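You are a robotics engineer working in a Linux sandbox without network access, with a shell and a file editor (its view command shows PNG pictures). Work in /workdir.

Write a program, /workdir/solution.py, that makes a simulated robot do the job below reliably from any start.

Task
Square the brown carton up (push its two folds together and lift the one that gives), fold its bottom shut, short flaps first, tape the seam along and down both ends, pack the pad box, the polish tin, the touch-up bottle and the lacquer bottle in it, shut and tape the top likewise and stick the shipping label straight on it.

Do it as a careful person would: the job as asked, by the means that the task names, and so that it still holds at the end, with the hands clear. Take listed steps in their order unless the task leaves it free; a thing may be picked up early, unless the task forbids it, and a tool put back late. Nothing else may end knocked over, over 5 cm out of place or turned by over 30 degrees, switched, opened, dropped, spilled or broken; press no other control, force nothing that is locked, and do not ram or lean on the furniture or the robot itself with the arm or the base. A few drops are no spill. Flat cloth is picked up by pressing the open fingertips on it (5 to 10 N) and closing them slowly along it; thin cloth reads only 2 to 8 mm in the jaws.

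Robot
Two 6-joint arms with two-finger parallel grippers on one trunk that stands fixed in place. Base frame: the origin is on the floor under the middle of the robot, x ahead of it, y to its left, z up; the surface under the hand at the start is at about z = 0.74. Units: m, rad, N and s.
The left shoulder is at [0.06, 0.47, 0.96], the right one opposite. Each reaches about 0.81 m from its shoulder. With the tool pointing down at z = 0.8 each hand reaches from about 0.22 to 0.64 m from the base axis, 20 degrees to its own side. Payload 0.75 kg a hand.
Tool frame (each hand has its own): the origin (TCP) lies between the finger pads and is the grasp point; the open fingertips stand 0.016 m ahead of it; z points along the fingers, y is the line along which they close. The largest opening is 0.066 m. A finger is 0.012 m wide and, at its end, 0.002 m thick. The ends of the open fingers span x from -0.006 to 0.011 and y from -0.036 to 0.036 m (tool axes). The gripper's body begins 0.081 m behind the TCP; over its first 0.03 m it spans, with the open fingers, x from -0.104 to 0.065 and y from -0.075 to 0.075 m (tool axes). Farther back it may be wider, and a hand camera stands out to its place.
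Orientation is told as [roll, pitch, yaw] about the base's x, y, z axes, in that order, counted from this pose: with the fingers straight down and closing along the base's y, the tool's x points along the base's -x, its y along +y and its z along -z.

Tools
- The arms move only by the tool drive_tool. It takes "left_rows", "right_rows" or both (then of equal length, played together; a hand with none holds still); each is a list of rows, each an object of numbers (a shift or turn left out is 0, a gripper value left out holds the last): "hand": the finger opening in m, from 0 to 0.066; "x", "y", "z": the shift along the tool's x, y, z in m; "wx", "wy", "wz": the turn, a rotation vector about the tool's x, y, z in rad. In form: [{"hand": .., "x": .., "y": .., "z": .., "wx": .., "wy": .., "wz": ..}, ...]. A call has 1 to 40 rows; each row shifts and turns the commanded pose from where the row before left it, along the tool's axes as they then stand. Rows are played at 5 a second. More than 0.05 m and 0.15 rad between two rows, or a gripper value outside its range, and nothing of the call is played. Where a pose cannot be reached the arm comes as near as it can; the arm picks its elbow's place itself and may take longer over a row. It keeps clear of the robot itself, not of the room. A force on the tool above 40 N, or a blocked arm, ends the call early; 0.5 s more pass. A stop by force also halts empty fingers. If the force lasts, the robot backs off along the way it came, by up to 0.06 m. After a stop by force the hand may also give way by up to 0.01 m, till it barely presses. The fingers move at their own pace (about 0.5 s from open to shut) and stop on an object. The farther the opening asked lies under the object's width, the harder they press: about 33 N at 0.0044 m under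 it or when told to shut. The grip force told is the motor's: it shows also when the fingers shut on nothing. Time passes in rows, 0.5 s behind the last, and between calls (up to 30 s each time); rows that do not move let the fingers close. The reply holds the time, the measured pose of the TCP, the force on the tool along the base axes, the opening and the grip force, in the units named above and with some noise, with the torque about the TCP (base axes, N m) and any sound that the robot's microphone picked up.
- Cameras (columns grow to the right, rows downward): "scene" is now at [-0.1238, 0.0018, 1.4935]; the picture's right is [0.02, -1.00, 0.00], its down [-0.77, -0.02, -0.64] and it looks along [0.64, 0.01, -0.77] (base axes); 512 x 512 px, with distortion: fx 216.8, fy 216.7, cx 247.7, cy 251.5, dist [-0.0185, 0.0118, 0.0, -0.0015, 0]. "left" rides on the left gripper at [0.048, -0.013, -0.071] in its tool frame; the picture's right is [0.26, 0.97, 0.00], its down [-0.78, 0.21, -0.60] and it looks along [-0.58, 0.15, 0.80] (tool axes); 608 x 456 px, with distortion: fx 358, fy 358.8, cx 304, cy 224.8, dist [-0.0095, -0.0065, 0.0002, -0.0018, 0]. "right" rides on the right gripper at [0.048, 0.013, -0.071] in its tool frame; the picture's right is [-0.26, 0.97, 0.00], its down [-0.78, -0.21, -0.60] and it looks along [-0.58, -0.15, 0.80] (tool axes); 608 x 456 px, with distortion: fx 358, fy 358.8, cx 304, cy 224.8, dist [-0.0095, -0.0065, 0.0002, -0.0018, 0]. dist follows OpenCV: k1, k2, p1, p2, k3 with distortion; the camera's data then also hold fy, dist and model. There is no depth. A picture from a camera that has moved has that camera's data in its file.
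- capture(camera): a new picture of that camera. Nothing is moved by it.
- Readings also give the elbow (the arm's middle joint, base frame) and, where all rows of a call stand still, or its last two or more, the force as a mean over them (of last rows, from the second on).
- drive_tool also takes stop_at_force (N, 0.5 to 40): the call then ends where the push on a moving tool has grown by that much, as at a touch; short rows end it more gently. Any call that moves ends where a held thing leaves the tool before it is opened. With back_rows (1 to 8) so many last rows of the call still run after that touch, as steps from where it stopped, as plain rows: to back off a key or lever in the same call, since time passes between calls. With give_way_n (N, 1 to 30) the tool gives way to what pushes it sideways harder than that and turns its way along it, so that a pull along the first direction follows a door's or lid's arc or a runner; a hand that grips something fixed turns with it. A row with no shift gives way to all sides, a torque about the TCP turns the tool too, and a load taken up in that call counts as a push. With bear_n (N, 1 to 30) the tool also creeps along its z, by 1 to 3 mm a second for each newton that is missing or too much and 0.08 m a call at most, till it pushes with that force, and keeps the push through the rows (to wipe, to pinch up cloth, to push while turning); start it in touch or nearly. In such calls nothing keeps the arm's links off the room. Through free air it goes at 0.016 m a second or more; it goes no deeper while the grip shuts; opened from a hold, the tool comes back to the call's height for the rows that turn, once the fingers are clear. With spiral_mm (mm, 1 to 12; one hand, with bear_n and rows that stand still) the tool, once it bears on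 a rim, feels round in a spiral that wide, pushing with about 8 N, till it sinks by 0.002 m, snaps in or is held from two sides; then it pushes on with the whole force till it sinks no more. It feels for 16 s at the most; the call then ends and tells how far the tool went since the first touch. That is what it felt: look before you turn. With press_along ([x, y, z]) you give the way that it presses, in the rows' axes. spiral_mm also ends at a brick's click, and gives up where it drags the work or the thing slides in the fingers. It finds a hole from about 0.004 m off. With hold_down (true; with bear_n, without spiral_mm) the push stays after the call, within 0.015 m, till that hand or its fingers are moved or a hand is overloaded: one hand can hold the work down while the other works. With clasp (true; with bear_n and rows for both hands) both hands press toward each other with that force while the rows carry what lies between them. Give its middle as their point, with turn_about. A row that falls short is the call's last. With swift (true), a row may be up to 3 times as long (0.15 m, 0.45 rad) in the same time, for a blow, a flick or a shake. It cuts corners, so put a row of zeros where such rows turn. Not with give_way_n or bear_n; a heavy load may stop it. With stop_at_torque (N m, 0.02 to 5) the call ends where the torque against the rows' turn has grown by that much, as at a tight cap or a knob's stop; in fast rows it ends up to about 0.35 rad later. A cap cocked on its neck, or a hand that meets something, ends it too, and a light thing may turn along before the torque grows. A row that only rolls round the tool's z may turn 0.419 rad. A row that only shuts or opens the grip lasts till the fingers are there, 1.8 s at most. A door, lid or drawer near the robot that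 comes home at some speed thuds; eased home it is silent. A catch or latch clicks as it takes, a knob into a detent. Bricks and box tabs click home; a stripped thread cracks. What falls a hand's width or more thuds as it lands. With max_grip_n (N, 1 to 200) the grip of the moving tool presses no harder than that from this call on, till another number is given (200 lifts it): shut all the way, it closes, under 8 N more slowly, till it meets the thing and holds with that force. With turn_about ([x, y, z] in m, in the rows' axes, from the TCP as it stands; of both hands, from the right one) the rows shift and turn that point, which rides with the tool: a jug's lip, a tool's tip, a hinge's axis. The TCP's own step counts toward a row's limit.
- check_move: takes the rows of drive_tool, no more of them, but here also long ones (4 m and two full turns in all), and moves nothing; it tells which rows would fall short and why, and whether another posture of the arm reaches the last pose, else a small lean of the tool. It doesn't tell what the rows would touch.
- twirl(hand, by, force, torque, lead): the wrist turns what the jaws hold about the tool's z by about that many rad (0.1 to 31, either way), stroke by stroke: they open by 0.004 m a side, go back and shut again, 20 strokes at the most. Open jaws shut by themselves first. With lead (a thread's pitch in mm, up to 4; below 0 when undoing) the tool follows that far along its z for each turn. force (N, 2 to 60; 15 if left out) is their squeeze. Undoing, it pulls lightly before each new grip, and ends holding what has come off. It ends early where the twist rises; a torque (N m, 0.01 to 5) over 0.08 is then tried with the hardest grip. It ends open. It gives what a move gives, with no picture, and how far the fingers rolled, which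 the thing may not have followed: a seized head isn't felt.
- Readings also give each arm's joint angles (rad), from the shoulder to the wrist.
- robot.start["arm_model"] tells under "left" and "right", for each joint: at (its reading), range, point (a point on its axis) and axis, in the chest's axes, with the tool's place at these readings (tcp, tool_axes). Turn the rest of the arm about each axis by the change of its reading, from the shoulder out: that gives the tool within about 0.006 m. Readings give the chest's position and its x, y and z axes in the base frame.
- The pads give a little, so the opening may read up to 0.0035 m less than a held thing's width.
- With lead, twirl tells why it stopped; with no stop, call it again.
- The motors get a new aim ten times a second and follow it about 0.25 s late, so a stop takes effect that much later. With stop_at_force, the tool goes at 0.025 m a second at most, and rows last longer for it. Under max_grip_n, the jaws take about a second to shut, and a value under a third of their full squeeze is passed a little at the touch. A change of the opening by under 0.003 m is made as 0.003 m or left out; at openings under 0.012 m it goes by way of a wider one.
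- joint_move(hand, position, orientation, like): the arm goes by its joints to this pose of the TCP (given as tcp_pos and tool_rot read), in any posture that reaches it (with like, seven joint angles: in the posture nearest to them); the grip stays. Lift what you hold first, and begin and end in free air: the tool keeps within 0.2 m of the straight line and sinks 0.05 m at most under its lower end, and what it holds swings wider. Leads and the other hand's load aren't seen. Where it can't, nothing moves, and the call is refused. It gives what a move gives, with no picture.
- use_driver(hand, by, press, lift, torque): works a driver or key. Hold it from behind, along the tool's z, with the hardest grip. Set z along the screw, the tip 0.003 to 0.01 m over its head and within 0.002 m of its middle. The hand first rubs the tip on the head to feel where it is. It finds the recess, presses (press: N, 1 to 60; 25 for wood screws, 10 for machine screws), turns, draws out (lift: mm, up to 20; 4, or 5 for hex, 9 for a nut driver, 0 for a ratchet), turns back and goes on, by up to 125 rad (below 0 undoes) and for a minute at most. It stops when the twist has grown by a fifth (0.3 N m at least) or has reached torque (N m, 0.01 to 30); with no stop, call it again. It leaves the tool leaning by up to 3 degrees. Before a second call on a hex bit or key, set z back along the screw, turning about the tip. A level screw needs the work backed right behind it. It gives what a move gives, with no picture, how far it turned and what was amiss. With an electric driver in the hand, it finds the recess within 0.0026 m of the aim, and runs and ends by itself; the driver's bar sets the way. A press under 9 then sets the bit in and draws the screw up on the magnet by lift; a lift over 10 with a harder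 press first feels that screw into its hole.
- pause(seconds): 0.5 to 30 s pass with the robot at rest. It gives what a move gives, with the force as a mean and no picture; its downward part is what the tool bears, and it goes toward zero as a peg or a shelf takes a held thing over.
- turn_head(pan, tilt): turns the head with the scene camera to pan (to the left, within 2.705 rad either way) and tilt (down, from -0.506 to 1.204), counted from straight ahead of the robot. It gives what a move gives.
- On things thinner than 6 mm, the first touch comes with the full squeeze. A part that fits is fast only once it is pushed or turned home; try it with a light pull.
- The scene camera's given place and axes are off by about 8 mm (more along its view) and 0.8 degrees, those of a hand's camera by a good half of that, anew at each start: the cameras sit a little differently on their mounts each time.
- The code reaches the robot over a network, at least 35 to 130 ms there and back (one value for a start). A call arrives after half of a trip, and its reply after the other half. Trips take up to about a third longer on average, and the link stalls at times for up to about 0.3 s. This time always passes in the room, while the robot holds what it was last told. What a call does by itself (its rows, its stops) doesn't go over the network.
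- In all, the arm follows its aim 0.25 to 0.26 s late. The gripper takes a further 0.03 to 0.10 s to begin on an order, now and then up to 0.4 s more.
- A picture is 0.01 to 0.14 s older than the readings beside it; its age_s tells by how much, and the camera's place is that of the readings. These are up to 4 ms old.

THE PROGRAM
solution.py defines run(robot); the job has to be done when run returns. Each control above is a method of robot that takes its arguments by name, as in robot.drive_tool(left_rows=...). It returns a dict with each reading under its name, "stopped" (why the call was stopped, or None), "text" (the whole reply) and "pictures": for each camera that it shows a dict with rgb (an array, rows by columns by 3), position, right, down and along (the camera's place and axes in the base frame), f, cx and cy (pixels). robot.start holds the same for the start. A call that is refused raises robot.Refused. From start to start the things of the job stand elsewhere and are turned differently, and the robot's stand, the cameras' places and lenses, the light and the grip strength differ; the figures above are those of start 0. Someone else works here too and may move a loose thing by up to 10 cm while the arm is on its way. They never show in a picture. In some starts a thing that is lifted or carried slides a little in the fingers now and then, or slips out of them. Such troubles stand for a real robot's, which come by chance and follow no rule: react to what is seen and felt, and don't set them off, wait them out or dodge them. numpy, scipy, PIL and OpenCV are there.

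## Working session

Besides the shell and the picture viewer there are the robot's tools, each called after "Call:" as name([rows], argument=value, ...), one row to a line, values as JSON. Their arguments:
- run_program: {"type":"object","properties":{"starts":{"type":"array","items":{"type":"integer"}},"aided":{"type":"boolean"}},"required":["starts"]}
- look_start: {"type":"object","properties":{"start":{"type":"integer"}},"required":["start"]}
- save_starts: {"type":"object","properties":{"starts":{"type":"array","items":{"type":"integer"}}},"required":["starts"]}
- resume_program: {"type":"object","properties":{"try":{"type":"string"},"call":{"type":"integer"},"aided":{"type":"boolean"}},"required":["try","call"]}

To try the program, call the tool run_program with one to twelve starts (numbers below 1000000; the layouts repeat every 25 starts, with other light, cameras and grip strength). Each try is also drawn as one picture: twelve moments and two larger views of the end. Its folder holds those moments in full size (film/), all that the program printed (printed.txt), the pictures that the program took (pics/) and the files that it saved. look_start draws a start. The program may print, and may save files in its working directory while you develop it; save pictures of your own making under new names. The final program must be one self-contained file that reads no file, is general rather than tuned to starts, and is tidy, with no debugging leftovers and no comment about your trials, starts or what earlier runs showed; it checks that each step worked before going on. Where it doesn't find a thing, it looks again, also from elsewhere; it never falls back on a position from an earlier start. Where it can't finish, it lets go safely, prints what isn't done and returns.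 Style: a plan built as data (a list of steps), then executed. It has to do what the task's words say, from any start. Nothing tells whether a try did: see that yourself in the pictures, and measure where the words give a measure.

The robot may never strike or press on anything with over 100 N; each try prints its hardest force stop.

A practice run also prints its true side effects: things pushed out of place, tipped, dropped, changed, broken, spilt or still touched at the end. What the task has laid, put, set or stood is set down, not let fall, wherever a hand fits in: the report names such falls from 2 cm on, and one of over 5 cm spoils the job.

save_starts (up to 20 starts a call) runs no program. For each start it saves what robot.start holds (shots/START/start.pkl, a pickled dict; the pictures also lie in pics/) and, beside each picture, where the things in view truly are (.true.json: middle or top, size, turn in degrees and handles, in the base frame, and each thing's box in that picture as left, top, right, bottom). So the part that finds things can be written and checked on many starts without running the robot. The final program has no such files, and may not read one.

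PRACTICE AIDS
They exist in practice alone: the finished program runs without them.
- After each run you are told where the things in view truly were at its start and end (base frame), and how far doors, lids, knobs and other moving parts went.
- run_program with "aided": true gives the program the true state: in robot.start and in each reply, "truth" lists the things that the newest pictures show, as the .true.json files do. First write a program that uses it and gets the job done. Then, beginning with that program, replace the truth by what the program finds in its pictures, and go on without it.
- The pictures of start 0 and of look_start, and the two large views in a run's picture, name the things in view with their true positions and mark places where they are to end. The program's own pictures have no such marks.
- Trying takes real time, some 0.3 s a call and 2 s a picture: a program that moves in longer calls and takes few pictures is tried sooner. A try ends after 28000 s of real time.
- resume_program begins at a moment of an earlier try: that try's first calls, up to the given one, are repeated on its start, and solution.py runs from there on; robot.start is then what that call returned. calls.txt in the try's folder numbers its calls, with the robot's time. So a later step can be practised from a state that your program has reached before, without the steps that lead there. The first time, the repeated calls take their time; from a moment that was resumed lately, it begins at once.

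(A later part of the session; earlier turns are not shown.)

```bash
cd /workdir && cat src/b_drive.py
```

```text
# ---------------------------------------------------------------- moving the arms

# Where the tool is to be, how its fingers stand (None: as they are) and what it is to push with.
Way = namedtuple('Way', 'p R opening force', defaults=(None, ZERO))

# What a hand holds: the balls that fill it out, its mass and middle, and the point that it works with.
Load = namedtuple('Load', 'balls mass middle point', defaults=(0.0, ZERO, ZERO))
EMPTY = Load(np.zeros((0, 4)))

FIXTURES = [block(BASE, (0, 2), (-2, 2), (TABLE - 0.1, TABLE)),         # the table
            block(BASE, (-0.4, 0.19), (-0.62, 0.62), (0.79, DECK)),     # the robot's deck
            block(BASE, (-0.1, 0.16), (0.37, 0.57), (DECK, 0.92)),      # the arms' feet
            block(BASE, (-0.1, 0.16), (-0.57, -0.37), (DECK, 0.92)),
            block(BASE, (-0.3, -0.06), (-0.08, 0.08), (DECK, 1.6))]     # the head's post
CLEARANCE = 0.025
REACH = 0.598                   # from shoulder to wrist, with the elbow still well bent
STRAIGHT = 0.15                 # rows cannot steer a wrist that is bent by less


def fingertips_at(point, R, corner=TIP_MIDDLE, opening=None, force=ZERO):
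    return Way(point - R @ vec(corner, 0, TIP), R, opening, force)


def raised(way, height):
    return way._replace(p=way.p + UP * height)


def rows_between(first, second, step):
    """How many rows the move from one way to another takes."""
    return max(norm(second.p - first.p) / step, norm(turn_between(first.R, second.R)) / min(0.12, 8 * step))


def ways_through(side, pose, keys):
    return [pose(side, *key) for a, b in zip(keys, keys[1:]) for key in np.linspace(a, b, 13)]


class Arm(Linkage):
    """One arm: where it is meant to be, and the aim that gets its soft, misread joints there."""

    def __init__(self, side, reply):
        super().__init__(side)
        self.load = EMPTY
        self.opening = WIDE
        self.restart(reply)

    def restart(self, reply):
        """Takes the arm as it stands; its aim is no longer known exactly."""
        self.aim = self.read_tool(reply)
        self.q = self.read_joints(reply)
        self.slack = np.zeros(6)        # which way each joint last moved
        self.trim = np.zeros(6)
        self.force = ZERO
        self.rows = math.inf            # how many have been played since the aim was last known

    def read_tool(self, reply):
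        R = Rotation.from_euler('xyz', reply[self.side + '_tool_rot']).as_matrix() @ HAND_DOWN
        return Frame(vec(*reply[self.side + '_tcp_pos']), R)

    def read_joints(self, reply):
        rough = np.delete(vec(*reply[self.side + '_joint angles']), 2)
        fine = AS_DRAWN[self.side].joints_near(self.read_tool(reply), rough)
        return fine if fine is not None and np.abs(fine - rough).max() < 0.05 else rough

    @property
    def way(self):
        return Way(*self.posture(self.q).tool)

    def balls(self, q=None, opening=None):
        on_hand = np.r_[hand_balls(self.opening if opening is None else opening), self.load.balls]
        return arm_balls(self.posture(self.q if q is None else q), on_hand)

    def eased(self, way):
        """The way, tilted a little about the point that it works with where the wrist would be out of reach."""
        point, wrist = way.p + way.R @ self.load.point, way.p - way.R[:, 2] * HAND
        axis = np.cross(wrist - point, unit(self.shoulder - wrist))
        tilt = turn(unit(axis) * np.clip((norm(self.shoulder - wrist) - REACH) / norm(axis), 0, 0.15))
        return way._replace(p=point + tilt @ (way.p - point), R=tilt @ way.R)

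    def advance(self, q, force):
        """Goes on to the next joint angles and returns the aim for them."""
        now = self.posture(q)
        weight = weight_torques(now)
        friction = FRICTION + FRICTION_BY_LOAD * np.abs(weight)
        self.slack = np.clip(self.slack + 2 * (q - self.q) / friction, -1, 1)
        self.q, self.force = q, force
        torque = joint_torques(now, now.tool.place(self.load.point), force)
        torque += joint_torques(now, now.tool.place(self.load.middle), 9.81 * self.load.mass * UP)
        lead = self.slack * friction - SAG * weight + torque / STIFFNESS + self.trim
        self.aim = AS_DRAWN[self.side].posture(q + lead).tool
        return self.aim


class Body:
    """Both arms, moved in true coordinates and round the things on the table."""

    def __init__(self, robot):
        self.robot = robot
        self.reply = robot.start
        self.arms = {side: Arm(side, self.reply) for side in SIDES}
        self.things = {}                # name: the blocks that it takes up
        self.sounds = []
        self.at_rest = True
        self.random = np.random.default_rng(0)

    # readings

    def tool(self, side):
        arm = self.arms[side]
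        return arm.posture(arm.read_joints(self.reply)).tool

    def miss(self, side):
        """From where the tool is meant to be to where it is."""
        return self.tool(side).p - self.arms[side].way.p

    def opening(self, side):
        return self.reply[side + '_opening']

    def order(self, control, **arguments):
        """Calls one of the robot's controls; a call that is refused, stopped or falls short is a failure."""
        try:
            reply = getattr(self.robot, control)(**arguments)
        except self.robot.Refused as refusal:
            trouble = str(refusal)
        else:
            self.reply, self.at_rest = reply, control == 'pause'
            for line in reply['text'].splitlines():
                if line.startswith('heard:'):
                    self.sounds += [sound.strip() for sound in line[6:].split(',')]
            trouble = reply['stopped'] or ('out of reach' in reply['text'] and 'a hand fell short')
        if trouble:
            for arm in self.arms.values():
                arm.restart(self.reply)
            raise Failure(trouble)

    # moves that are given row by row

    def play(self, tracks, **options):
        """Plays, for each side, a list of (joint angles, opening, force)."""
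        length = max(len(track) for track in tracks.values())
        rows = {side: [] for side in tracks}
        for i in range(length):
            steps = {}
            for side, track in tracks.items():
                arm, (q, opening, force) = self.arms[side], track[min(i, len(track) - 1)]
                before = arm.aim
                after = arm.advance(q, force)
                steps[side] = before.R, after.p - before.p, turn_between(before.R, after.R), opening
            parts = 1 + int(max(max(norm(shift) / 0.048, norm(spin) / 0.145) for _, shift, spin, _ in steps.values()))
            for side, (R, shift, spin, opening) in steps.items():
                for part in range(parts):
                    values = np.r_[shift @ R @ turn(spin * part / parts), spin] / parts
                    rows[side].append(dict(zip(('x', 'y', 'z', 'wx', 'wy', 'wz'), values.tolist())))
                    if opening is not None:
                        rows[side][-1]['hand'] = self.arms[side].opening = float(opening)
        for side in rows:
            self.arms[side].rows += len(rows[side])
        for first in range(0, len(rows[side]), 40):
            self.order('drive_tool', **{s + '_rows': r[first:first + 40] for s, r in rows.items()}, **options)

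    def follow(self, ways, **options):
        """Plays, for each side, a list of ways, one a row."""
        tracks = {}
        for side, track in ways.items():
            joints = self.arms[side].trace(track, self.arms[side].q)
            require(joints, f'the {side} hand cannot reach')
            tracks[side] = [(q, way.opening, way.force) for q, way in zip(joints, track)]
        self.play(tracks, **options)

    def sweep(self, sides, pose, keys, step=0.008):
        """Moves through `pose(side, *key)` as its numbers run evenly from key to key."""
        keys = [vec(*key) for key in keys]
        between, joints = [], {side: [self.arms[side].q] for side in sides}
        for first, last in zip(keys, keys[1:]):
            count = 1
            for side in sides:
                ways = [self.arms[side].eased(pose(side, *key)) for key in np.linspace(first, last, 13)]
                joints[side] = self.arms[side].trace(ways, joints[side][-1])
                require(joints[side], f'the {side} hand cannot reach')
                count = max(count, sum(rows_between(a, b, step) for a, b in zip(ways, ways[1:])),
                            norm(ways[-1].force - ways[0].force) / 2.5,
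                            12 * np.abs(np.diff(joints[side], axis=0)).max() / 0.2)
            between += list(np.linspace(first, last, math.ceil(count - 0.01) + 1)[1:])
        self.follow({side: [self.arms[side].eased(pose(side, *key)) for key in between] for side in sides})

    def glide(self, goals, step=0.02, **options):
        """Moves each side's tool in a straight line to its way."""
        starts = {side: self.arms[side].way._replace(force=self.arms[side].force) for side in goals}
        count = max(max(rows_between(starts[s], goals[s], step), norm(goals[s].force - starts[s].force) / 4, 1)
                    for s in goals)
        shares = np.linspace(0, 1, math.ceil(count - 0.01) + 1)[1:]
        self.follow({side: [Way(a.p + (b.p - a.p) * k, a.R @ turn(turn_between(a.R, b.R) * k), b.opening,
                                a.force + (b.force - a.force) * k) for k in shares]
                     for side, a, b in ((s, starts[s], goals[s]) for s in goals)}, **options)

    def shift(self, side, by, step=0.02):
        way = self.arms[side].way
        self.glide({side: way._replace(p=way.p + by)}, step)

    def grip(self, side, opening, **options):
        arm = self.arms[side]
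        self.play({side: [(arm.q, opening, arm.force)] * 4}, **options)

    def wait(self, seconds):
        self.order('pause', seconds=seconds)

    def settle(self, *sides):
        """Works off what the joints still lack; for hands in free air."""
        for _ in range(3):
            tracks = {}
            for side in sides:
                arm = self.arms[side]
                lack = arm.q - arm.read_joints(self.reply)
                if norm(self.miss(side)) > 0.0012 or np.abs(lack).max() > 0.012:
                    slack = np.where(np.abs(lack) > 0.002, np.sign(lack), arm.slack)
                    arm.trim = np.clip(arm.trim + lack * (slack * arm.slack > 0), -0.02, 0.02)
                    arm.slack = slack
                    tracks[side] = [(arm.q, None, arm.force)] * 2
            if not tracks:
                return
            self.play(tracks)

    # moves through free air

    def blocks(self, ignore=()):
        return FIXTURES + [b for name, blocks in self.things.items() if name not in ignore for b in blocks]

    def room(self, side, q, opening=None, ignore=()):
        """The gaps from an arm, set so, to all blocks and to the other arm."""
        balls = self.arms[side].balls(q, opening)
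        return np.r_[gaps_to_blocks(balls, self.blocks(ignore)), gap_between(balls, self.arms[OTHER[side]].balls())]

    def route(self, side, goal, opening):
        """Joint angles to pass through on a free way to `goal`."""
        arm, start = self.arms[side], self.arms[side].q
        ends = [(self.room(side, q, opening), arm.posture(q).tool.p) for q in (start, goal)]

        def is_free(a, b):
            for q in np.linspace(a, b, 3 + int(np.abs(b - a).max() / 0.04))[1:-1]:
                place = arm.posture(q).tool.p
                needed = np.minimum(*(gaps + 0.15 * norm(place - end) for gaps, end in ends)) - 0.004
                if (self.room(side, q, opening) < np.minimum(needed, CLEARANCE)).any():
                    return False
            return True

        def nearby(q, spread):
            tool = arm.posture(q).tool
            moved = tool.p + UP * self.random.uniform(0, 0.2) - tool.R[:, 2] * self.random.uniform(0, 0.06)
            found = arm.joints_near(Frame(moved + self.random.normal(0, spread, 3), tool.R), q)
            usable = leeway(found) > 0.03 and np.abs(found - q).max() < 1.5
            return found if usable else np.clip(q + self.random.normal(0, 4 * spread, 6), JOINT_LOW, JOINT_HIGH)

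        if is_free(start, goal):
            return [goal]
        for spread in np.linspace(0.005, 0.15, 400):
            path = [start, nearby(start, spread), nearby((start + goal) / 2, spread), nearby(goal, spread), goal]
            if all(is_free(a, b) for a, b in zip(path, path[1:])):
                for i in (2, 1, 1):
                    if i + 1 < len(path) and is_free(path[i - 1], path[i + 1]):
                        del path[i]
                return path[1:]
        raise Failure(f'no free way for the {side} arm')

    def jump(self, side, q):
        """Goes a short way by the joints. The aim is given in absolute terms, so rows count from a known pose again."""
        arm = self.arms[side]
        arm.trim = np.zeros(6)
        aim = arm.advance(q, ZERO)
        orientation = Rotation.from_matrix(aim.R @ HAND_DOWN).as_euler('xyz')
        self.order('joint_move', hand=side, position=aim.p.tolist(), orientation=orientation.tolist(),
                   like=np.insert(q, 2, 0).tolist())
        arm.rows = 0

    def anchor(self, *free_sides):
        """Gives an arm its aim anew where that is lost, or where the arm is free and its rows' errors may have added up."""
        for side, arm in self.arms.items():
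            if arm.rows == math.inf or (arm.rows > 250 and side in free_sides):
                self.jump(side, arm.q)

    def track_to(self, side, ways, step):
        arm, way = self.arms[side], ways[0]
        ahead, _ = arm.best_track(ways)
        require(ahead, f'the {side} hand cannot reach')
        path = [arm.q] + self.route(side, ahead[0], max(arm.opening, way.opening or 0))
        track = []
        for a, b in zip(path, path[1:]):
            tools = [arm.posture(q).tool for q in np.linspace(a, b, 11)]
            count = max(10 * max(rows_between(u, v, step) for u, v in zip(tools, tools[1:])), np.abs(b - a).max() / 0.15)
            track += [(q, way.opening, ZERO) for q in np.linspace(a, b, 2 + int(count))[1:]]
        return track

    def straight_rows(self, side, track):
        """For each row of a track, whether the wrist is straight at its start or its end."""
        bends = np.abs([self.arms[side].q[4]] + [q[4] for q, _, _ in track])
        return np.minimum(bends[1:], bends[:-1]) < STRAIGHT

    def go_together(self, tracks):
        """Whether both arms can play their tracks at the same time."""
        gaps = [gap_between(*(self.arms[s].balls(t[min(i, len(t) - 1)][0], WIDE) for s, t in tracks.items()))
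                for i in range(max(map(len, tracks.values())))]
        return (min(gaps) >= min(CLEARANCE, gaps[0] - 0.004, gaps[-1] - 0.004)
                and not any(self.straight_rows(side, track).any() for side, track in tracks.items()))

    def travel(self, goals, step=0.035):
        """Takes each side's tool through free air to the first of its ways, in a posture that suits them all."""
        self.anchor(*goals)
        for side in goals:
            self.arms[side].trim = np.zeros(6)
        if len(goals) == 2 and self.go_together(tracks := {s: self.track_to(s, ways, step) for s, ways in goals.items()}):
            self.play(tracks)
            return
        for side, ways in goals.items():
            track = self.track_to(side, ways, step)
            for straight, group in itertools.groupby(zip(self.straight_rows(side, track), track), lambda pair: pair[0]):
                rows = [row for _, row in group]
                for q, _, _ in reversed(rows[::-5]) if straight else ():
                    self.jump(side, q)
                self.play({side: rows[-1:] if straight else rows})

    def approach(self, sides, pose, *runs):
        """Travels to where these runs of keys begin."""
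        keys = [key for run in runs for key in run]
        self.travel({side: list(map(self.arms[side].eased, ways_through(side, pose, keys))) for side in sides})

    def rest(self, *sides):
        """Takes hands up and to their own side, out of the other's and the head's way."""
        self.travel({side: [Way(vec(0.3, -0.42 * INWARD[side], 1.06), HAND_DOWN)] for side in sides})
```

```bash
cd /workdir && cat src/f_tape.py
```

```text
# ---------------------------------------------------------------- taping

def gun_grasp(x, y, z, pitch):
    return Frame(vec(x, y, z), rot_y(-math.radians(pitch)) @ HAND_DOWN @ yawed(180))


GUN_GRASP = gun_grasp(-0.187, 0.0316, -0.003, 10)       # the tool as it takes the lying gun
GUN_HANGING = gun_grasp(-0.193, 0.033, -0.007, 52)      # and once the gun has swung down to its stop
GUN_SWING = vec(0, 1, 0, 1, 0, 1)                       # the turns and shifts that the fingers leave it
GUN_BALLS = np.array([(x, y, z, 0.018) for x, y in ((0, 0), (-0.012, 0.018), (-0.035, 0.03)) for z in (-0.014, 0.014)]
                     + [(-0.105 + 0.027 * cos(a), 0.06 + 0.027 * sin(a), 0, 0.034) for a in range(0, 360, 60)]
                     + [(x, 0.0316, 0, 0.02) for x in np.linspace(-0.17, -0.283, 5)])


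def gun_load(grasp):
    balls = np.c_[grasp.local(GUN_BALLS[:, :3]), GUN_BALLS[:, 3]]
    return Load(balls, 0.35, grasp.local((-0.11, 0.04, 0)), grasp.local(ZERO))


def measure_grasp(job, heed=1):
    """Sees how the gun sits in the left hand, and takes over the turns and shifts that it is to `heed`.

    Returns whether the gun was seen.
    """
    body, (_, grasp) = job.body, job.held['left']
    view, tool = job.eyes.snap('left'), body.tool('left')
    result = fit([view], lambda change: (placed(tool * nudged(grasp, change).inverse, GUN.shape), [view.frame]),
                 np.zeros(6), (0.02, 0.1, 0.02, 0.006, 0.0015, 0.006), (0.02, 0.012, 0.006, 0.003, 0.002))
    if result.support > 0.4:
        grasp = nudged(grasp, result.values * heed)
        job.held['left'], body.arms['left'].load = (GUN, grasp), gun_load(grasp)
    return result.support > 0.4


class Roller:
    """Steers the gun's roller over the carton."""

    def __init__(self, job, key):
        self.job, self.body, self.box = job, job.body, job.carton
        self.key = vec(*key)    # where it was last sent
        self.stray = ZERO       # how far the soft arm lets it stray sideways for each newton of its push
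        self.aside = 0.0        # how far beside the seam it is steered

    def pose(self, _, along, height, pitch, push_along, push_up):
        """The roller at `along` and `height` from the middle of the lid, the handle raised by `pitch`."""
        seam = self.box.R[:, 0]
        x, y = -seam * cos(pitch) - UP * sin(pitch), -seam * sin(pitch) + UP * cos(pitch)
        force = seam * push_along + UP * push_up
        gun = Frame(self.box.at(along, self.aside, CARD + height) - self.stray * norm(force), np.c_[x, y, np.cross(x, y)])
        return Way(*(gun * self.job.held['left'][1]), force=force)

    def roll(self, keys, step=0.005):
        """Goes on through these keys; returns where along the seam it has got to."""
        arm = self.body.arms['left']
        self.body.sweep(['left'], self.pose, [self.key, *keys], step)
        self.key, place, push = vec(*keys[-1]), self.body.tool('left').place(arm.load.point), norm(arm.force)
        off = place - Frame(*arm.way[:2]).place(arm.load.point)
        self.stray = np.clip(off - arm.force * (off @ arm.force) / push ** 2, -0.012, 0.012) / push if push > 3 else ZERO
        along, _, height = self.box.local(place)
        require(height > CARD + self.key[1] - 0.013, 'the roller has slipped off the lid')
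        return along

    def press(self, keys):
        """Rolls from key to key.

        Where no tape is heard to come off, it looks whether the gun has swung in the fingers, and goes over that stretch
        again, harder and to either side.
        """
        for last in keys:
            first = self.key
            self.roll([last])
            for aside, gain in ((self.aside, 1.15), (-0.007, 1.15), (0.006, 1.3)):
                if 'rip' not in self.body.sounds:
                    measure_grasp(self.job, GUN_SWING)
                    self.aside, harder = aside, vec(1, 1, 1, gain, gain)
                    self.roll([last * harder])
                    self.roll([first * harder, last * harder])
            self.key, self.aside = vec(*last), self.aside if 'rip' in self.body.sounds else 0.0
            self.body.sounds.clear()


def hold_pose(box):
    """The right hand's open fingertips on the lid, one on each long flap."""
    def pose(_, along, across, height, push):
        R = leaning(heading(box.yaw + np.interp(height, (0, 0.045), (52, 40))), 40)
        return fingertips_at(box.at(along, across, CARD + height), R, TIP_FRONT, WIDE, -UP * push)
    return pose


TAIL = 0.043
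GUN_NEAR = [(-0.138, -0.03, 92, 0, 0), (-0.13, -TAIL, 92, 0, 0)]
GUN_TO_WALL = [(-0.118, -TAIL, 92, 0, 0)]
GUN_UP_WALL = [(-0.115, -TAIL, 92, 5.5, 0), (-0.115, -0.012, 92, 5.5, 1)]
GUN_OFF_WALL = [(-0.115, -0.004, 92, 0, 1)]
GUN_ONTO_LID = [(-0.117, 0.018, 92, 0, 1), (-0.076, 0.018, 92, 1, 0), (-0.076, 0.012, 92, 0, -7), (-0.076, 0.012, 92, 0, -14)]
GUN_TO_EDGE = [(along, 0.012, 92, 0, -14) for along in (-0.081, -0.088, -0.089, -0.091)]
GUN_ALONG = [(along, 0.012, np.interp(along, (-0.069, 0, 0.085), (88, 64, 39)), 0, np.interp(along, (-0.04, 0.085), (-14, -9)))
             for along in np.linspace(-0.066, 0.085, 7)]
GUN_OFF_LID = [(0.1, 0.012, 35, 1, -6), (0.112, 0.01, 35, 2, 0), (0.121, 0.005, 35, 1, 0), (0.121, -0.011, 35, 0, -1)]
GUN_DOWN_WALL = [(0.115, -0.011, 35, -6.5, -1), (0.115, -TAIL + 0.003, 35, -6.5, -1)]
GUN_CUT = [(0.115, -TAIL, 58, -5, 0), (0.115, -TAIL, 58, 0, 0), (0.135, -TAIL, 58, 0, 0), (0.135, 0.03, 58, 0, 0)]
HOLD_FAR = [(0.065, 0, 0.07, 0), (0.065, 0, 0.04, 0), (0.065, 0, 0, 20)]
HOLD_ASIDE = [HOLD_FAR[-1], (0.065, 0, 0, 0), (0.065, -0.01, 0.02, 0), (-0.03, -0.16, 0.05, 0)]
HOLD_NEAR = [HOLD_ASIDE[-1], (-0.05, 0, 0.04, 0), (-0.05, 0, 0.005, 0), (-0.05, 0, 0, 0), (-0.05, 0, 0, 15)]
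HOLD_AWAY = [HOLD_NEAR[-1], (-0.05, 0, 0, 0), (-0.05, 0, 0.03, 0), HOLD_ASIDE[-1]]
GUN_KEYS = GUN_NEAR + GUN_UP_WALL + GUN_ONTO_LID + GUN_ALONG + GUN_OFF_LID + GUN_CUT
HOLD_KEYS = HOLD_FAR + HOLD_ASIDE + HOLD_NEAR + HOLD_AWAY


def handle_way(job, place):
    """The way that takes the gun where it lies; a little askew where the wrist cannot roll so far."""
    def merit(way):
        return min(0.08, job.body.arms['left'].best_track([raised(way, height) for height in (0, 0.08, 0.26)])[1])

    grasp = place * GUN_GRASP
    return max((Way(*grasp.moved(ZERO, skew)) for skew in (0, 3, -3, 6, -6, 9, -9, 12, -12)), key=merit)


def take_gun(job):
    """Takes the gun by its handle, gently at first so that it swings down to its stop as it is lifted."""
    body = job.body
    way = handle_way(job, find(job, GUN))._replace(opening=0.05)
    body.travel({'left': [raised(way, 0.08), way, raised(way, 0.26)]})
    confirm(job, GUN, 'left')
    body.glide({'left': raised(way, 0.03)})
    body.settle('left')
    body.glide({'left': way}, step=0.008)
    body.grip('left', 0.0, max_grip_n=12)
    body.wait(1)
    require(0.012 < body.opening('left') < 0.03, 'the fingers missed the tape gun')
    del body.things[GUN.name]
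    job.gun_home = job.gun_home or job.places[GUN.name]
    job.held['left'] = GUN, GUN_HANGING
    body.shift('left', UP * 0.16, step=0.008)
    body.wait(1)
    body.grip('left', 0.0, max_grip_n=200)
    body.arms['left'].load, body.arms['left'].opening = gun_load(GUN_HANGING), 0.02
    body.shift('left', UP * 0.08)
    require(measure_grasp(job), 'the tape gun has not come along')


def put_gun_back(job):
    """Lowers the gun onto its place, where it swings back to level between the loosened fingers."""
    body, place = job.body, job.gun_home
    way = handle_way(job, place)
    body.travel({'left': [raised(way, 0.22), way]}, step=0.025)
    body.glide({'left': raised(way, 0.145)}, step=0.015)
    body.arms['left'].load = EMPTY
    body.grip('left', 0.0, max_grip_n=12)
    body.glide({'left': raised(way, 0.002)}, step=0.008)
    body.grip('left', 0.05, max_grip_n=200)
    del job.held['left']
    job.gun_home = None
    job.note(GUN, place)
    body.shift('left', UP * 0.08, step=0.015)


def lay_tape(job):
    """One strip: up the near end wall, along the seam and down the far one, while the right hand holds the lid."""
    body, hold, roller = job.body, hold_pose(job.carton), Roller(job, GUN_NEAR[0])
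    approach_carton(job, roller.pose, GUN_KEYS, sides=['left'])
    require(measure_grasp(job), 'the tape gun has slipped')
    roller.roll(GUN_NEAR, step=0.008)
    body.settle('left')
    body.approach(['right'], hold, HOLD_KEYS)
    body.sweep(['right'], hold, HOLD_FAR, step=0.005)
    roller.roll(GUN_TO_WALL)
    body.sounds.clear()
    roller.press(GUN_UP_WALL)
    roller.roll(GUN_OFF_WALL)
    roller.roll(GUN_ONTO_LID)
    measure_grasp(job, GUN_SWING)
    for key in GUN_TO_EDGE:
        if roller.roll([key]) < -0.085:
            break
    roller.press(GUN_ALONG[:1])
    body.sweep(['right'], hold, HOLD_ASIDE, step=0.015)
    roller.press(GUN_ALONG[1:])
    body.sweep(['right'], hold, HOLD_NEAR, step=0.012)
    roller.roll(GUN_OFF_LID)
    roller.press(GUN_DOWN_WALL)
    roller.roll(GUN_CUT, step=0.006)
    body.sweep(['right'], hold, HOLD_AWAY, step=0.015)


def tape_seam(job, site):
    slide_box(job, site, 0.012, 5)
    job.body.rest('right')
    take_gun(job)
    lay_tape(job)
    job.flaps[1::2] = 90
    note_standing(job)
    put_gun_back(job)


def shows_tape(view, box, spot, normal):
    """Whether a spot of the carton has a deeper colour than the card either side of it."""
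    points = box.place([vec(*spot) + (0, across, 0) for across in (-0.012, 0.012, -0.045, 0.045)])
    columns, rows = np.clip(view.project(points), 0, np.subtract(view.size, 1)).astype(int).T
    depths = np.where(view.hidden[rows, columns], math.nan, view.saturation[rows, columns])
    return unit(view.frame.p - points[0]) @ normal > 0.2 and depths[:2].sum() > 1.22 * depths[2:].sum()


def is_taped(job):
    look(job)
    box, seam, eyes = job.carton, job.carton.R[:, 0], job.eyes
    if job.flaps[1::2].min() < 70:
        return False
    spots = [((along, 0, CARD), UP) for along in np.linspace(-0.085, 0.085, 5)]
    spots += [((end * (LENGTH / 2 + CARD), 0, -0.025), end * seam) for end in (-1, 1)]
    for slant in (0.6, 0.9, 0.4):
        eyes.go({side: eyes.near_stance(side, box.at(-INWARD[side] * 0.07, 0, 0),
                                        INWARD[side] * (seam * slant + (0, 0.4, 0)) - UP, 0.28) for side in SIDES})
        views = [eyes.snap(side) for side in SIDES]
        spots = [spot for spot in spots if not any(shows_tape(view, box, *spot) for view in views)]
        if not spots:
            return True
    return False


def return_gun(job):
    """Needed only where the gun has slipped from the hand."""
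    if job.gun_home:
        take_gun(job)
        put_gun_back(job)


def is_gun_back(job):
    return job.gun_home is None
```

```bash
cd /workdir && cat src/i_plan.py && cat src/e_box.py
```

```text
# ---------------------------------------------------------------- the plan

# A step's action is tried till its check finds the work done.
Step = namedtuple('Step', 'text action check tries', defaults=(4,))


def spreading(end, site, flare):
    return Step(f"spread the {end}'s long flaps", partial(flare_long_flaps, site=site, flare=flare),
                partial(are_long_flaps_out, flare=flare))


def shutting(end, site):
    return [Step(f"fold the {end}'s short flaps", partial(fold_short_flaps, site=site), are_short_flaps_down),
            Step(f"fold the {end}'s long flaps", partial(fold_long_flaps, site=site), are_long_flaps_down),
            Step(f'tape the {end}', partial(tape_seam, site=site), is_taped)]


def packing(good, berth):
    return Step(f'pack the {good.name}', partial(pack, good=good, berth=berth), partial(is_packed, good=good))


def clear_hands(job):
    job.body.rest(*SIDES)


def are_hands_clear(job):
    return all(job.body.tool(side).p[2] > TABLE + 0.25 for side in SIDES)


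PLAN = [
    Step('find the carton and calibrate on it', calibrate, is_calibrated),
    Step('find the other things', survey, has_surveyed),
    Step('set the goods aside', set_goods_aside, are_goods_aside, tries=8),
    Step('square the carton up', square_carton, is_square, tries=9),
    Step('stand it up', stand_carton_up, is_standing),
    spreading('bottom', BOTTOM_SITE, SLIGHT_FLARE),
    *shutting('bottom', BOTTOM_SITE),
    Step('turn it over', turn_box_over, is_turned),
    spreading('top', TOP_SITE, WIDE_FLARE),
    packing(PAD_BOX, Berth(0.038, 0, 0.0075, 0, [(20, -0.02), (17, -0.023), (23, -0.018)])),
    packing(TIN, Berth(-0.036, 0, 0.0075, 0, [(-5,), (0,)])),
    packing(TOUCH_UP, Berth(-0.004, 0.043, 0.005, 90, [(15,), (10,)])),
    packing(LACQUER, Berth(-0.004, -0.043, 0.005, -90, [(5,), (10,)])),
    *shutting('top', TOP_SITE),
    Step('stick the label on', stick_label, is_labelled),
    Step('put the tape gun back', return_gun, is_gun_back),
    Step('take the hands away', clear_hands, are_hands_clear),
]


def way_out(job, side):
    """The way that takes a hand back along its fingers, or the tape gun's roller up and off the carton's end."""
    tool = job.body.tool(side)
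    back = -0.03 * tool.R[:, 2]
    if side in job.held and job.held[side][0] is GUN:
        along = job.carton.local(tool.place(job.body.arms[side].load.point))[0]
        back = job.carton.R[:, 0] * np.sign(along) * 0.025 * (abs(along) > LENGTH / 2 - 0.015)
    return Way(tool.p + back + UP * 0.02, tool.R)


def let_go(job):
    """Takes both hands off whatever they touch, and puts down a good or the gun."""
    body = job.body
    body.anchor()
    for side in SIDES:
        if side not in job.held:
            if body.opening(side) > 0.008:
                body.grip(side, min(WIDE, body.opening(side) + 0.012), max_grip_n=200)
        elif job.held[side][0] is not LABEL:
            body.grip(side, 0.0)
            if body.opening(side) < 0.008:
                forget_held(job, side)
    touching = [side for side, arm in body.arms.items() if body.room(side, arm.q)[:-1].min() < 0.02]
    if touching:
        body.glide({side: Way(*body.tool(side)) for side in touching})
        body.glide({side: way_out(job, side) for side in touching}, step=0.008)
    for side, (thing, _) in list(job.held.items()):
        if thing is GUN:
            body.rest('right')
            put_gun_back(job)
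        elif thing is not LABEL:
            set_good(job, side, job.places[thing.name], 0.06)


def give_up(job):
    if 'left' in job.held and job.held['left'][0] is LABEL:
        put_label_back(job)
    clear_hands(job)


def guarded(job, text, function):
    """The function's result; or None, with the hands made free, where it meets with trouble."""
    try:
        return function(job)
    except Failure as trouble:
        print(f'Trying to {text}: {trouble}.')
    for _ in range(3):
        try:
            let_go(job)
            break
        except Failure as trouble:
            print(f'Letting go: {trouble}.')
    return None


def carry_out(job, step):
    for job.attempt in range(step.tries):
        guarded(job, step.text, step.action)
        verdicts = (guarded(job, step.text, step.check) for _ in range(3))
        done = next((verdict for verdict in verdicts if verdict is not None), None)
        if done or done is None:
            return done
    return False


def run(robot):
    job = Job(robot)
    for number, step in enumerate(PLAN):
        if not carry_out(job, step):
            guarded(job, 'take the hands away', give_up)
            print('Not done:', '; '.join(later.text for later in PLAN[number:]))
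            return
    print('The carton is packed, taped and labelled.')
# ---------------------------------------------------------------- the standing carton
# Its frame lies in the middle of its upper rim, with x along the seam.

BOTTOM_SITE = Site(level(0.345, 0.015, TABLE, 41), (0.15, 0, 0.12, 0.04), 0.015)        # to fold and tape its bottom
TURNING_SITE = Site(level(0.36, -0.04, TABLE, 90), (0.245, -0.05, 0.03, 0.068), 0.08)   # to turn it over
TOP_SITE = Site(level(0.35, 0.003, TABLE, 42), (0.16, 0, 0.075, 0.045), 0.04)           # to pack, fold and tape its top
LABEL_SITE = Site(level(0.37, -0.07, TABLE, 90), (0.14, -0.1, 0.075, 0.1), 0.08)        # to label it
CLASP = 5                               # the force that it is lifted with
SLIGHT_FLARE, WIDE_FLARE = -28, -45     # the long flaps' angles that let a hand in to the short flaps, and to the floor


def note_standing(job):
    flare = max(0, *(-FLAP * sin(angle) for angle in job.flaps[1::2]))
    job.body.things['carton'] = [block(job.carton, (-LENGTH / 2 - CARD, LENGTH / 2 + CARD),
                                       (-WIDTH / 2 - CARD - flare, WIDTH / 2 + CARD + flare),
                                       (TABLE - job.carton.p[2], max(CARD, *(FLAP * cos(angle) for angle in job.flaps))))]


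def look_at_standing(job):
    def shape_for(opened, *flaps):
        return carton_shape(opened, flaps, job.lower)

    stages = ((0, 0), (0, -45), (90, -45), (90, 0), (90, 45), (90, 90))
    guesses = [(job.opened, *job.flaps)] + [(90, *stage, *stage) for stage in stages]
    job.opened, *flaps = look_at_carton(job, shape_for, guesses, (6, 15, 20, 15, 20))
    job.flaps = vec(*flaps)
    note_standing(job)


def look(job):
    (look_at_standing if job.stands else look_at_lying)(job)


def cage_pose(leans, play):
    """The open fingers either side of one of two opposite corners."""
    def pose(side, x, y, z, yaw, lift, gap):
        box, sign = level(x, y, z, yaw), -INWARD[side]
        on_end = box.at(sign * (LENGTH / 2 + CARD + play), sign * (WIDTH / 2 + CARD - 0.028), lift - 0.0185)
        on_side = box.at(sign * (LENGTH / 2 + CARD - 0.046), sign * (WIDTH / 2 + CARD + 0.0025), lift - 0.0185)
        inward = np.cross(UP, unit(on_side - on_end))
        return fingertips_at((on_end + on_side) / 2 - inward * gap, leaning(inward, leans[side]), TIP_BACK, norm(on_side - on_end))
    return pose


def cage_lean(arm, keys):
    """The lean nearest to the usual one with which an arm goes through these keys with a bent wrist, clear of the deck."""
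    def merit(lean):
        track, least = arm.best_track(ways_through(arm.side, cage_pose({arm.side: lean}, 0), keys))
        if not track:
            return -math.inf
        gaps = [gaps_to_blocks(arm.balls(q), FIXTURES[1:2])[0] for q in track[::4]]
        return min(least, 0.15) + 15 * min(*gaps, 0.005) + 0.5 * min(*(abs(q[4]) for q in track), STRAIGHT)
    return max((35, 30, 40, 25, 45, 20), key=merit)


def slide_box(job, site, distance, angle):
    """Slides and turns the standing carton to a place, caged between the hands by two corners."""
    goal = place_at(job, site)
    for _ in range(3):
        start = job.carton
        if is_near(start, goal, distance, angle):
            return
        here, beyond = (*start.p, start.yaw), np.clip(goal.yaw - start.yaw, -4, 3.5)        # it lags in the cage
        there = (*goal.p[:2], start.p[2], goal.yaw + beyond)
        after = (*there[:3], goal.yaw)
        keys = [(*here, 0.03, 0.05), (*here, 0, 0.02), (*here, 0, 0), (*there, 0, 0),
                (*after, 0, 0), (*after, 0, 0.02), (*after, 0.03, 0.05)]
        play = 0 if job.lower else 0.0025       # with both ends open it must not be squeezed
        pose = cage_pose({side: cage_lean(arm, keys) for side, arm in job.body.arms.items()}, play)
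        approach_carton(job, pose, keys)
        job.body.sweep(SIDES, pose, keys, step=0.009)
        job.carton = level(*after)
        note_standing(job)
        look_at_standing(job)
    require(is_near(job.carton, goal, 2 * distance, 2 * angle), 'the carton does not come along')


def clasp_way(side, x, y, z, yaw, roll, gap, force):
    """The open fingertips flat on one end wall; at roll 0 the hand's bulky side is up."""
    axis = heading(yaw)
    inward, across = INWARD[side] * axis, turn_about(axis, roll) @ -UP
    tilt = np.interp(roll, (5, 185), (8, -8))
    R = axes_from(inward * cos(tilt) + across * sin(tilt), across)
    point = vec(x, y, z) - inward * (LENGTH / 2 + CARD + gap + 0.006 * abs(sin(tilt)))
    return fingertips_at(point, R, opening=WIDE, force=inward * force)


def clasping_keys(place, height):
    """From beside the carton till it hangs between the hands; `place` is the point between them, its yaw and their roll."""
    x, y, z, yaw, roll = place
    return [(x, y, z + 0.03, yaw, roll, 0.035, 0), (*place, 0.013, 0), (*place, 0.004, 0), (*place, 0, 0),
            (*place, 0, CLASP / 2), (*place, 0, CLASP), (x, y, height, yaw, roll, 0, CLASP)]


def roll_box(job, start, end, height):
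    """Clasps the carton by its end walls, lifts it and rolls it over."""
    lift, lower = clasping_keys(start, height), clasping_keys(end, height)[::-1]
    approach_carton(job, clasp_way, lift, lower)
    job.body.sweep(SIDES, clasp_way, lift)
    job.body.sweep(SIDES, clasp_way, [lift[-1], lower[0]], step=0.011)


def set_box_down(job, end, height):
    """Lowers the clasped carton. Where it has slid or rolled between the fingers, the hands make up for that."""
    def slipped(across, up, angle, back=0.0):
        return placed(axis * Frame(ZERO, turn_about((1, 0, 0), back)) * Frame(vec(0, across, up), turn_about((1, 0, 0), angle)), shape)

    def rolling(back):
        return [(x, y, height, yaw, roll + angle, 0, CLASP) for angle in (0, back)]

    def can_roll(back):
        keys = rolling(1.1 * back) + clasping_keys((x, y, z, yaw, roll + 1.1 * back), height)[::-1]
        return all(arm.trace(ways_through(side, clasp_way, keys), arm.q) for side, arm in job.body.arms.items())

    x, y, z, yaw, roll = end
    axis, views = level(x, y, height, yaw), [job.eyes.snap(camera) for camera in ('scene', *SIDES)]
    shape = placed(level(x, y, z, yaw).inverse * job.carton, carton_shape(job.opened, job.flaps, job.lower))
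    slip = max((fit(views, lambda v: (slipped(*v), [view.frame for view in views]), (0, 0, angle), (0.01, 0.01, 10),
                    (0.025, 0.015, 0.008, 0.004)) for angle in (0, -20, 20)), key=lambda result: result.support)
    if slip.support > 0.55 and norm(slip.values * (1, 1, 0.001)) > 0.01:
        back = next(filter(can_roll, np.linspace(-slip.values[2], 0, 6)), 0)
        job.body.sweep(SIDES, clasp_way, rolling(back))
        end = x, y, height + TABLE + 0.001 - corners_of(slipped(*slip.values, back))[:, 2].min(), yaw, roll + back
    note_standing(job)
    job.body.sweep(SIDES, clasp_way, clasping_keys(end, height)[::-1], step=0.007)


def turn_box_over(job):
    """Rolls the carton from its top flaps onto its taped bottom."""
    slide_box(job, TURNING_SITE, 0.015, 6)
    x, y, _ = place_at(job, TURNING_SITE).p
    end = x, y, 0.8115, 90, 5
    roll_box(job, (*job.carton.p[:2], 0.843, job.carton.yaw, 185), end, 0.882)
    job.carton = level(x, y, TABLE + HEIGHT + 0.0015, 90)
    job.opened, job.flaps, job.lower = 180 - job.opened, vec(0, 0, 0, 0), 90
    set_box_down(job, end, 0.882)


def is_turned(job):
    look(job)
    return job.lower == 90


def flap_way(hinge, out, R, opening, angle, radius, gap, push, face=1):
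    """The fingertips on a flap that is folded in by `angle`: on its outer face (1) or its inner (-1)."""
    along = UP * cos(angle) - out * sin(angle)
    normal = face * (out * cos(angle) + UP * sin(angle))
    point = hinge + along * radius + normal * (CARD * (face > 0) + gap + 0.006 * abs(normal @ R[:, 0]))
    return fingertips_at(point, R, opening=opening, force=-normal * push)


def short_flap_pose(box, across):
    """A hand that stands `across` the flap grips it with its outer finger's pad; one that does not fits into the carton."""
    def pose(side, angle, radius, gap, push):
        out, opening = -INWARD[side] * box.R[:, 0], 0.03 * across
        R = leaning(out, -np.interp(angle, (70, 110), (20, 12)) - 15 * across) @ yawed(90 * across)
        way = flap_way(box.p + out * LENGTH / 2 - UP * CARD, out, R, opening, angle, radius, gap, push)
        return way._replace(p=way.p - np.sign(R[:, 1] @ out) * R[:, 1] * opening / 2)
    return pose


def long_flap_pose(box, face=1):
    def pose(side, angle, radius, gap, push):
        out = -INWARD[side] * box.R[:, 1]
        R = leaning(-out, np.interp(angle, (-50, 0, 25), (8, 20, 45)) if face > 0 else np.interp(angle, (-75, -45), (25, 38)))
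        return flap_way(box.p + out * WIDTH / 2, out, R, WIDE, angle, radius, gap, push, face)
    return pose


def bend_flaps(job, pose, near, bend, seconds, away):
    """Both hands come near a pair of flaps, bend them, hold them so and leave them."""
    body = job.body
    bend, away = near[-1:] + bend, bend[-1:] + away
    approach_carton(job, pose, near, bend, away)
    body.sweep(SIDES, pose, near)
    body.settle(*SIDES)
    body.sweep(SIDES, pose, bend, step=0.004)
    body.wait(seconds)
    body.sweep(SIDES, pose, away, step=0.006)


def flare_long_flaps(job, site, flare):
    """Bends both long flaps outward, so that they spring back to about `flare` and a hand fits between them.

    The sides of the slanted fingers wedge the flaps' edges apart, which keeps the light carton in the middle.
    """
    def key(angle):
        return angle, *(np.interp(angle, (-77, -48, 0), values) for values in ((0.038, 0.048, 0.055), (0, 0, 0.006), (5.5, 3, 1)))

    slide_box(job, site, *((0.015, 6) if job.flaps[1::2].min() < -15 else (0.008, 3.5)))
    start = max(job.flaps[1::2].max(), 0)
    bend_flaps(job, long_flap_pose(job.carton, face=-1), near=[(start, 0.1, 0.02, 0), (start, 0.055, 0.02, 0)],
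               bend=[(start, 0.055, 0.008, 0), *map(key, np.linspace(-15, 1.7 * flare, 5))], seconds=6,
               away=[(flare, 0.048, 0, 0), (flare + 15, 0.055, 0.015, 0), (flare + 15, 0.09, 0.025, 0)])
    job.flaps[1::2] = flare
    note_standing(job)


def are_long_flaps_out(job, flare):
    look(job)
    return job.flaps[1::2].max() < 0.6 * flare


def fold_short_flaps(job, site):
    """Folds both short flaps down, then far in, and holds them so that they spring back to about level.

    The first push is made with the pads, as the open carton would buckle between slippery fingers.
    """
    slide_box(job, site, 0.015, 6)
    if job.flaps[::2].min() < 25:
        bend_flaps(job, short_flap_pose(job.carton, across=True), near=[(0, 0.09, 0.02, 0), (0, 0.06, 0.008, 0)],
                   bend=[(5, 0.06, 0, 0), (45, 0.058, 0, 2), (90, 0.055, 0, 3)], seconds=5,
                   away=[(60, 0.056, 0, 0), (30, 0.058, 0.004, 0), (20, 0.07, 0.025, 0)])
        job.flaps[::2] = 48
        look(job)
    start = np.clip(job.flaps[::2].min(), 0, 70)
    bend_flaps(job, short_flap_pose(job.carton, across=False), near=[(start, 0.06, 0.04, 0), (start, 0.053, 0.01, 0)],
               bend=[(start, 0.053, 0, 0), (90, 0.05, 0, 2.5), (149, 0.047, 0, 6)], seconds=30,
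               away=[(120, 0.047, 0.002, 1), (80, 0.047, 0.004, 0), (60, 0.047, 0.02, 0), (30, 0.06, 0.04, 0)])
    job.flaps[::2] = 90


def are_short_flaps_down(job):
    look(job)
    return job.flaps[::2].min() > 70


def fold_long_flaps(job, site):
    """Folds both long flaps down; they spring back half way.

    While they lean outward, upright fingers push their edges: a push on their faces would lift the carton.
    """
    if job.attempt and job.flaps[1::2].max() < 25:      # the short flaps may be in their way
        for action in (partial(flare_long_flaps, flare=SLIGHT_FLARE), fold_short_flaps):
            action(job, site)
            look(job)
    slide_box(job, site, 0.015, 6)
    start = job.flaps[1::2].min()
    near = ([(start, 0.095, 0.02, 0), (start - 15, 0.075, 0.01, 0), (start + 10, 0.045, 0, 2)] if start < 0
            else [(start, 0.06, 0.04, 0), (start, 0.045, 0.012, 0), (start, 0.045, 0, 0)])
    bend = [key for key in ((-35, 0.045, 0, 2), (0, 0.043, 0, 5), (30, 0.045, 0, 7), (90, 0.045, 0, 7)) if key[0] > near[2][0]]
    bend_flaps(job, long_flap_pose(job.carton), near[:2], near[2:] + bend, seconds=8,
               away=[(45, 0.045, 0, 0), (30, 0.045, 0, 0), (30, 0.06, 0.03, 0)])
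    job.flaps[1::2] = 50


def are_long_flaps_down(job):
    look(job)
    return job.flaps[1::2].min() > 35
```

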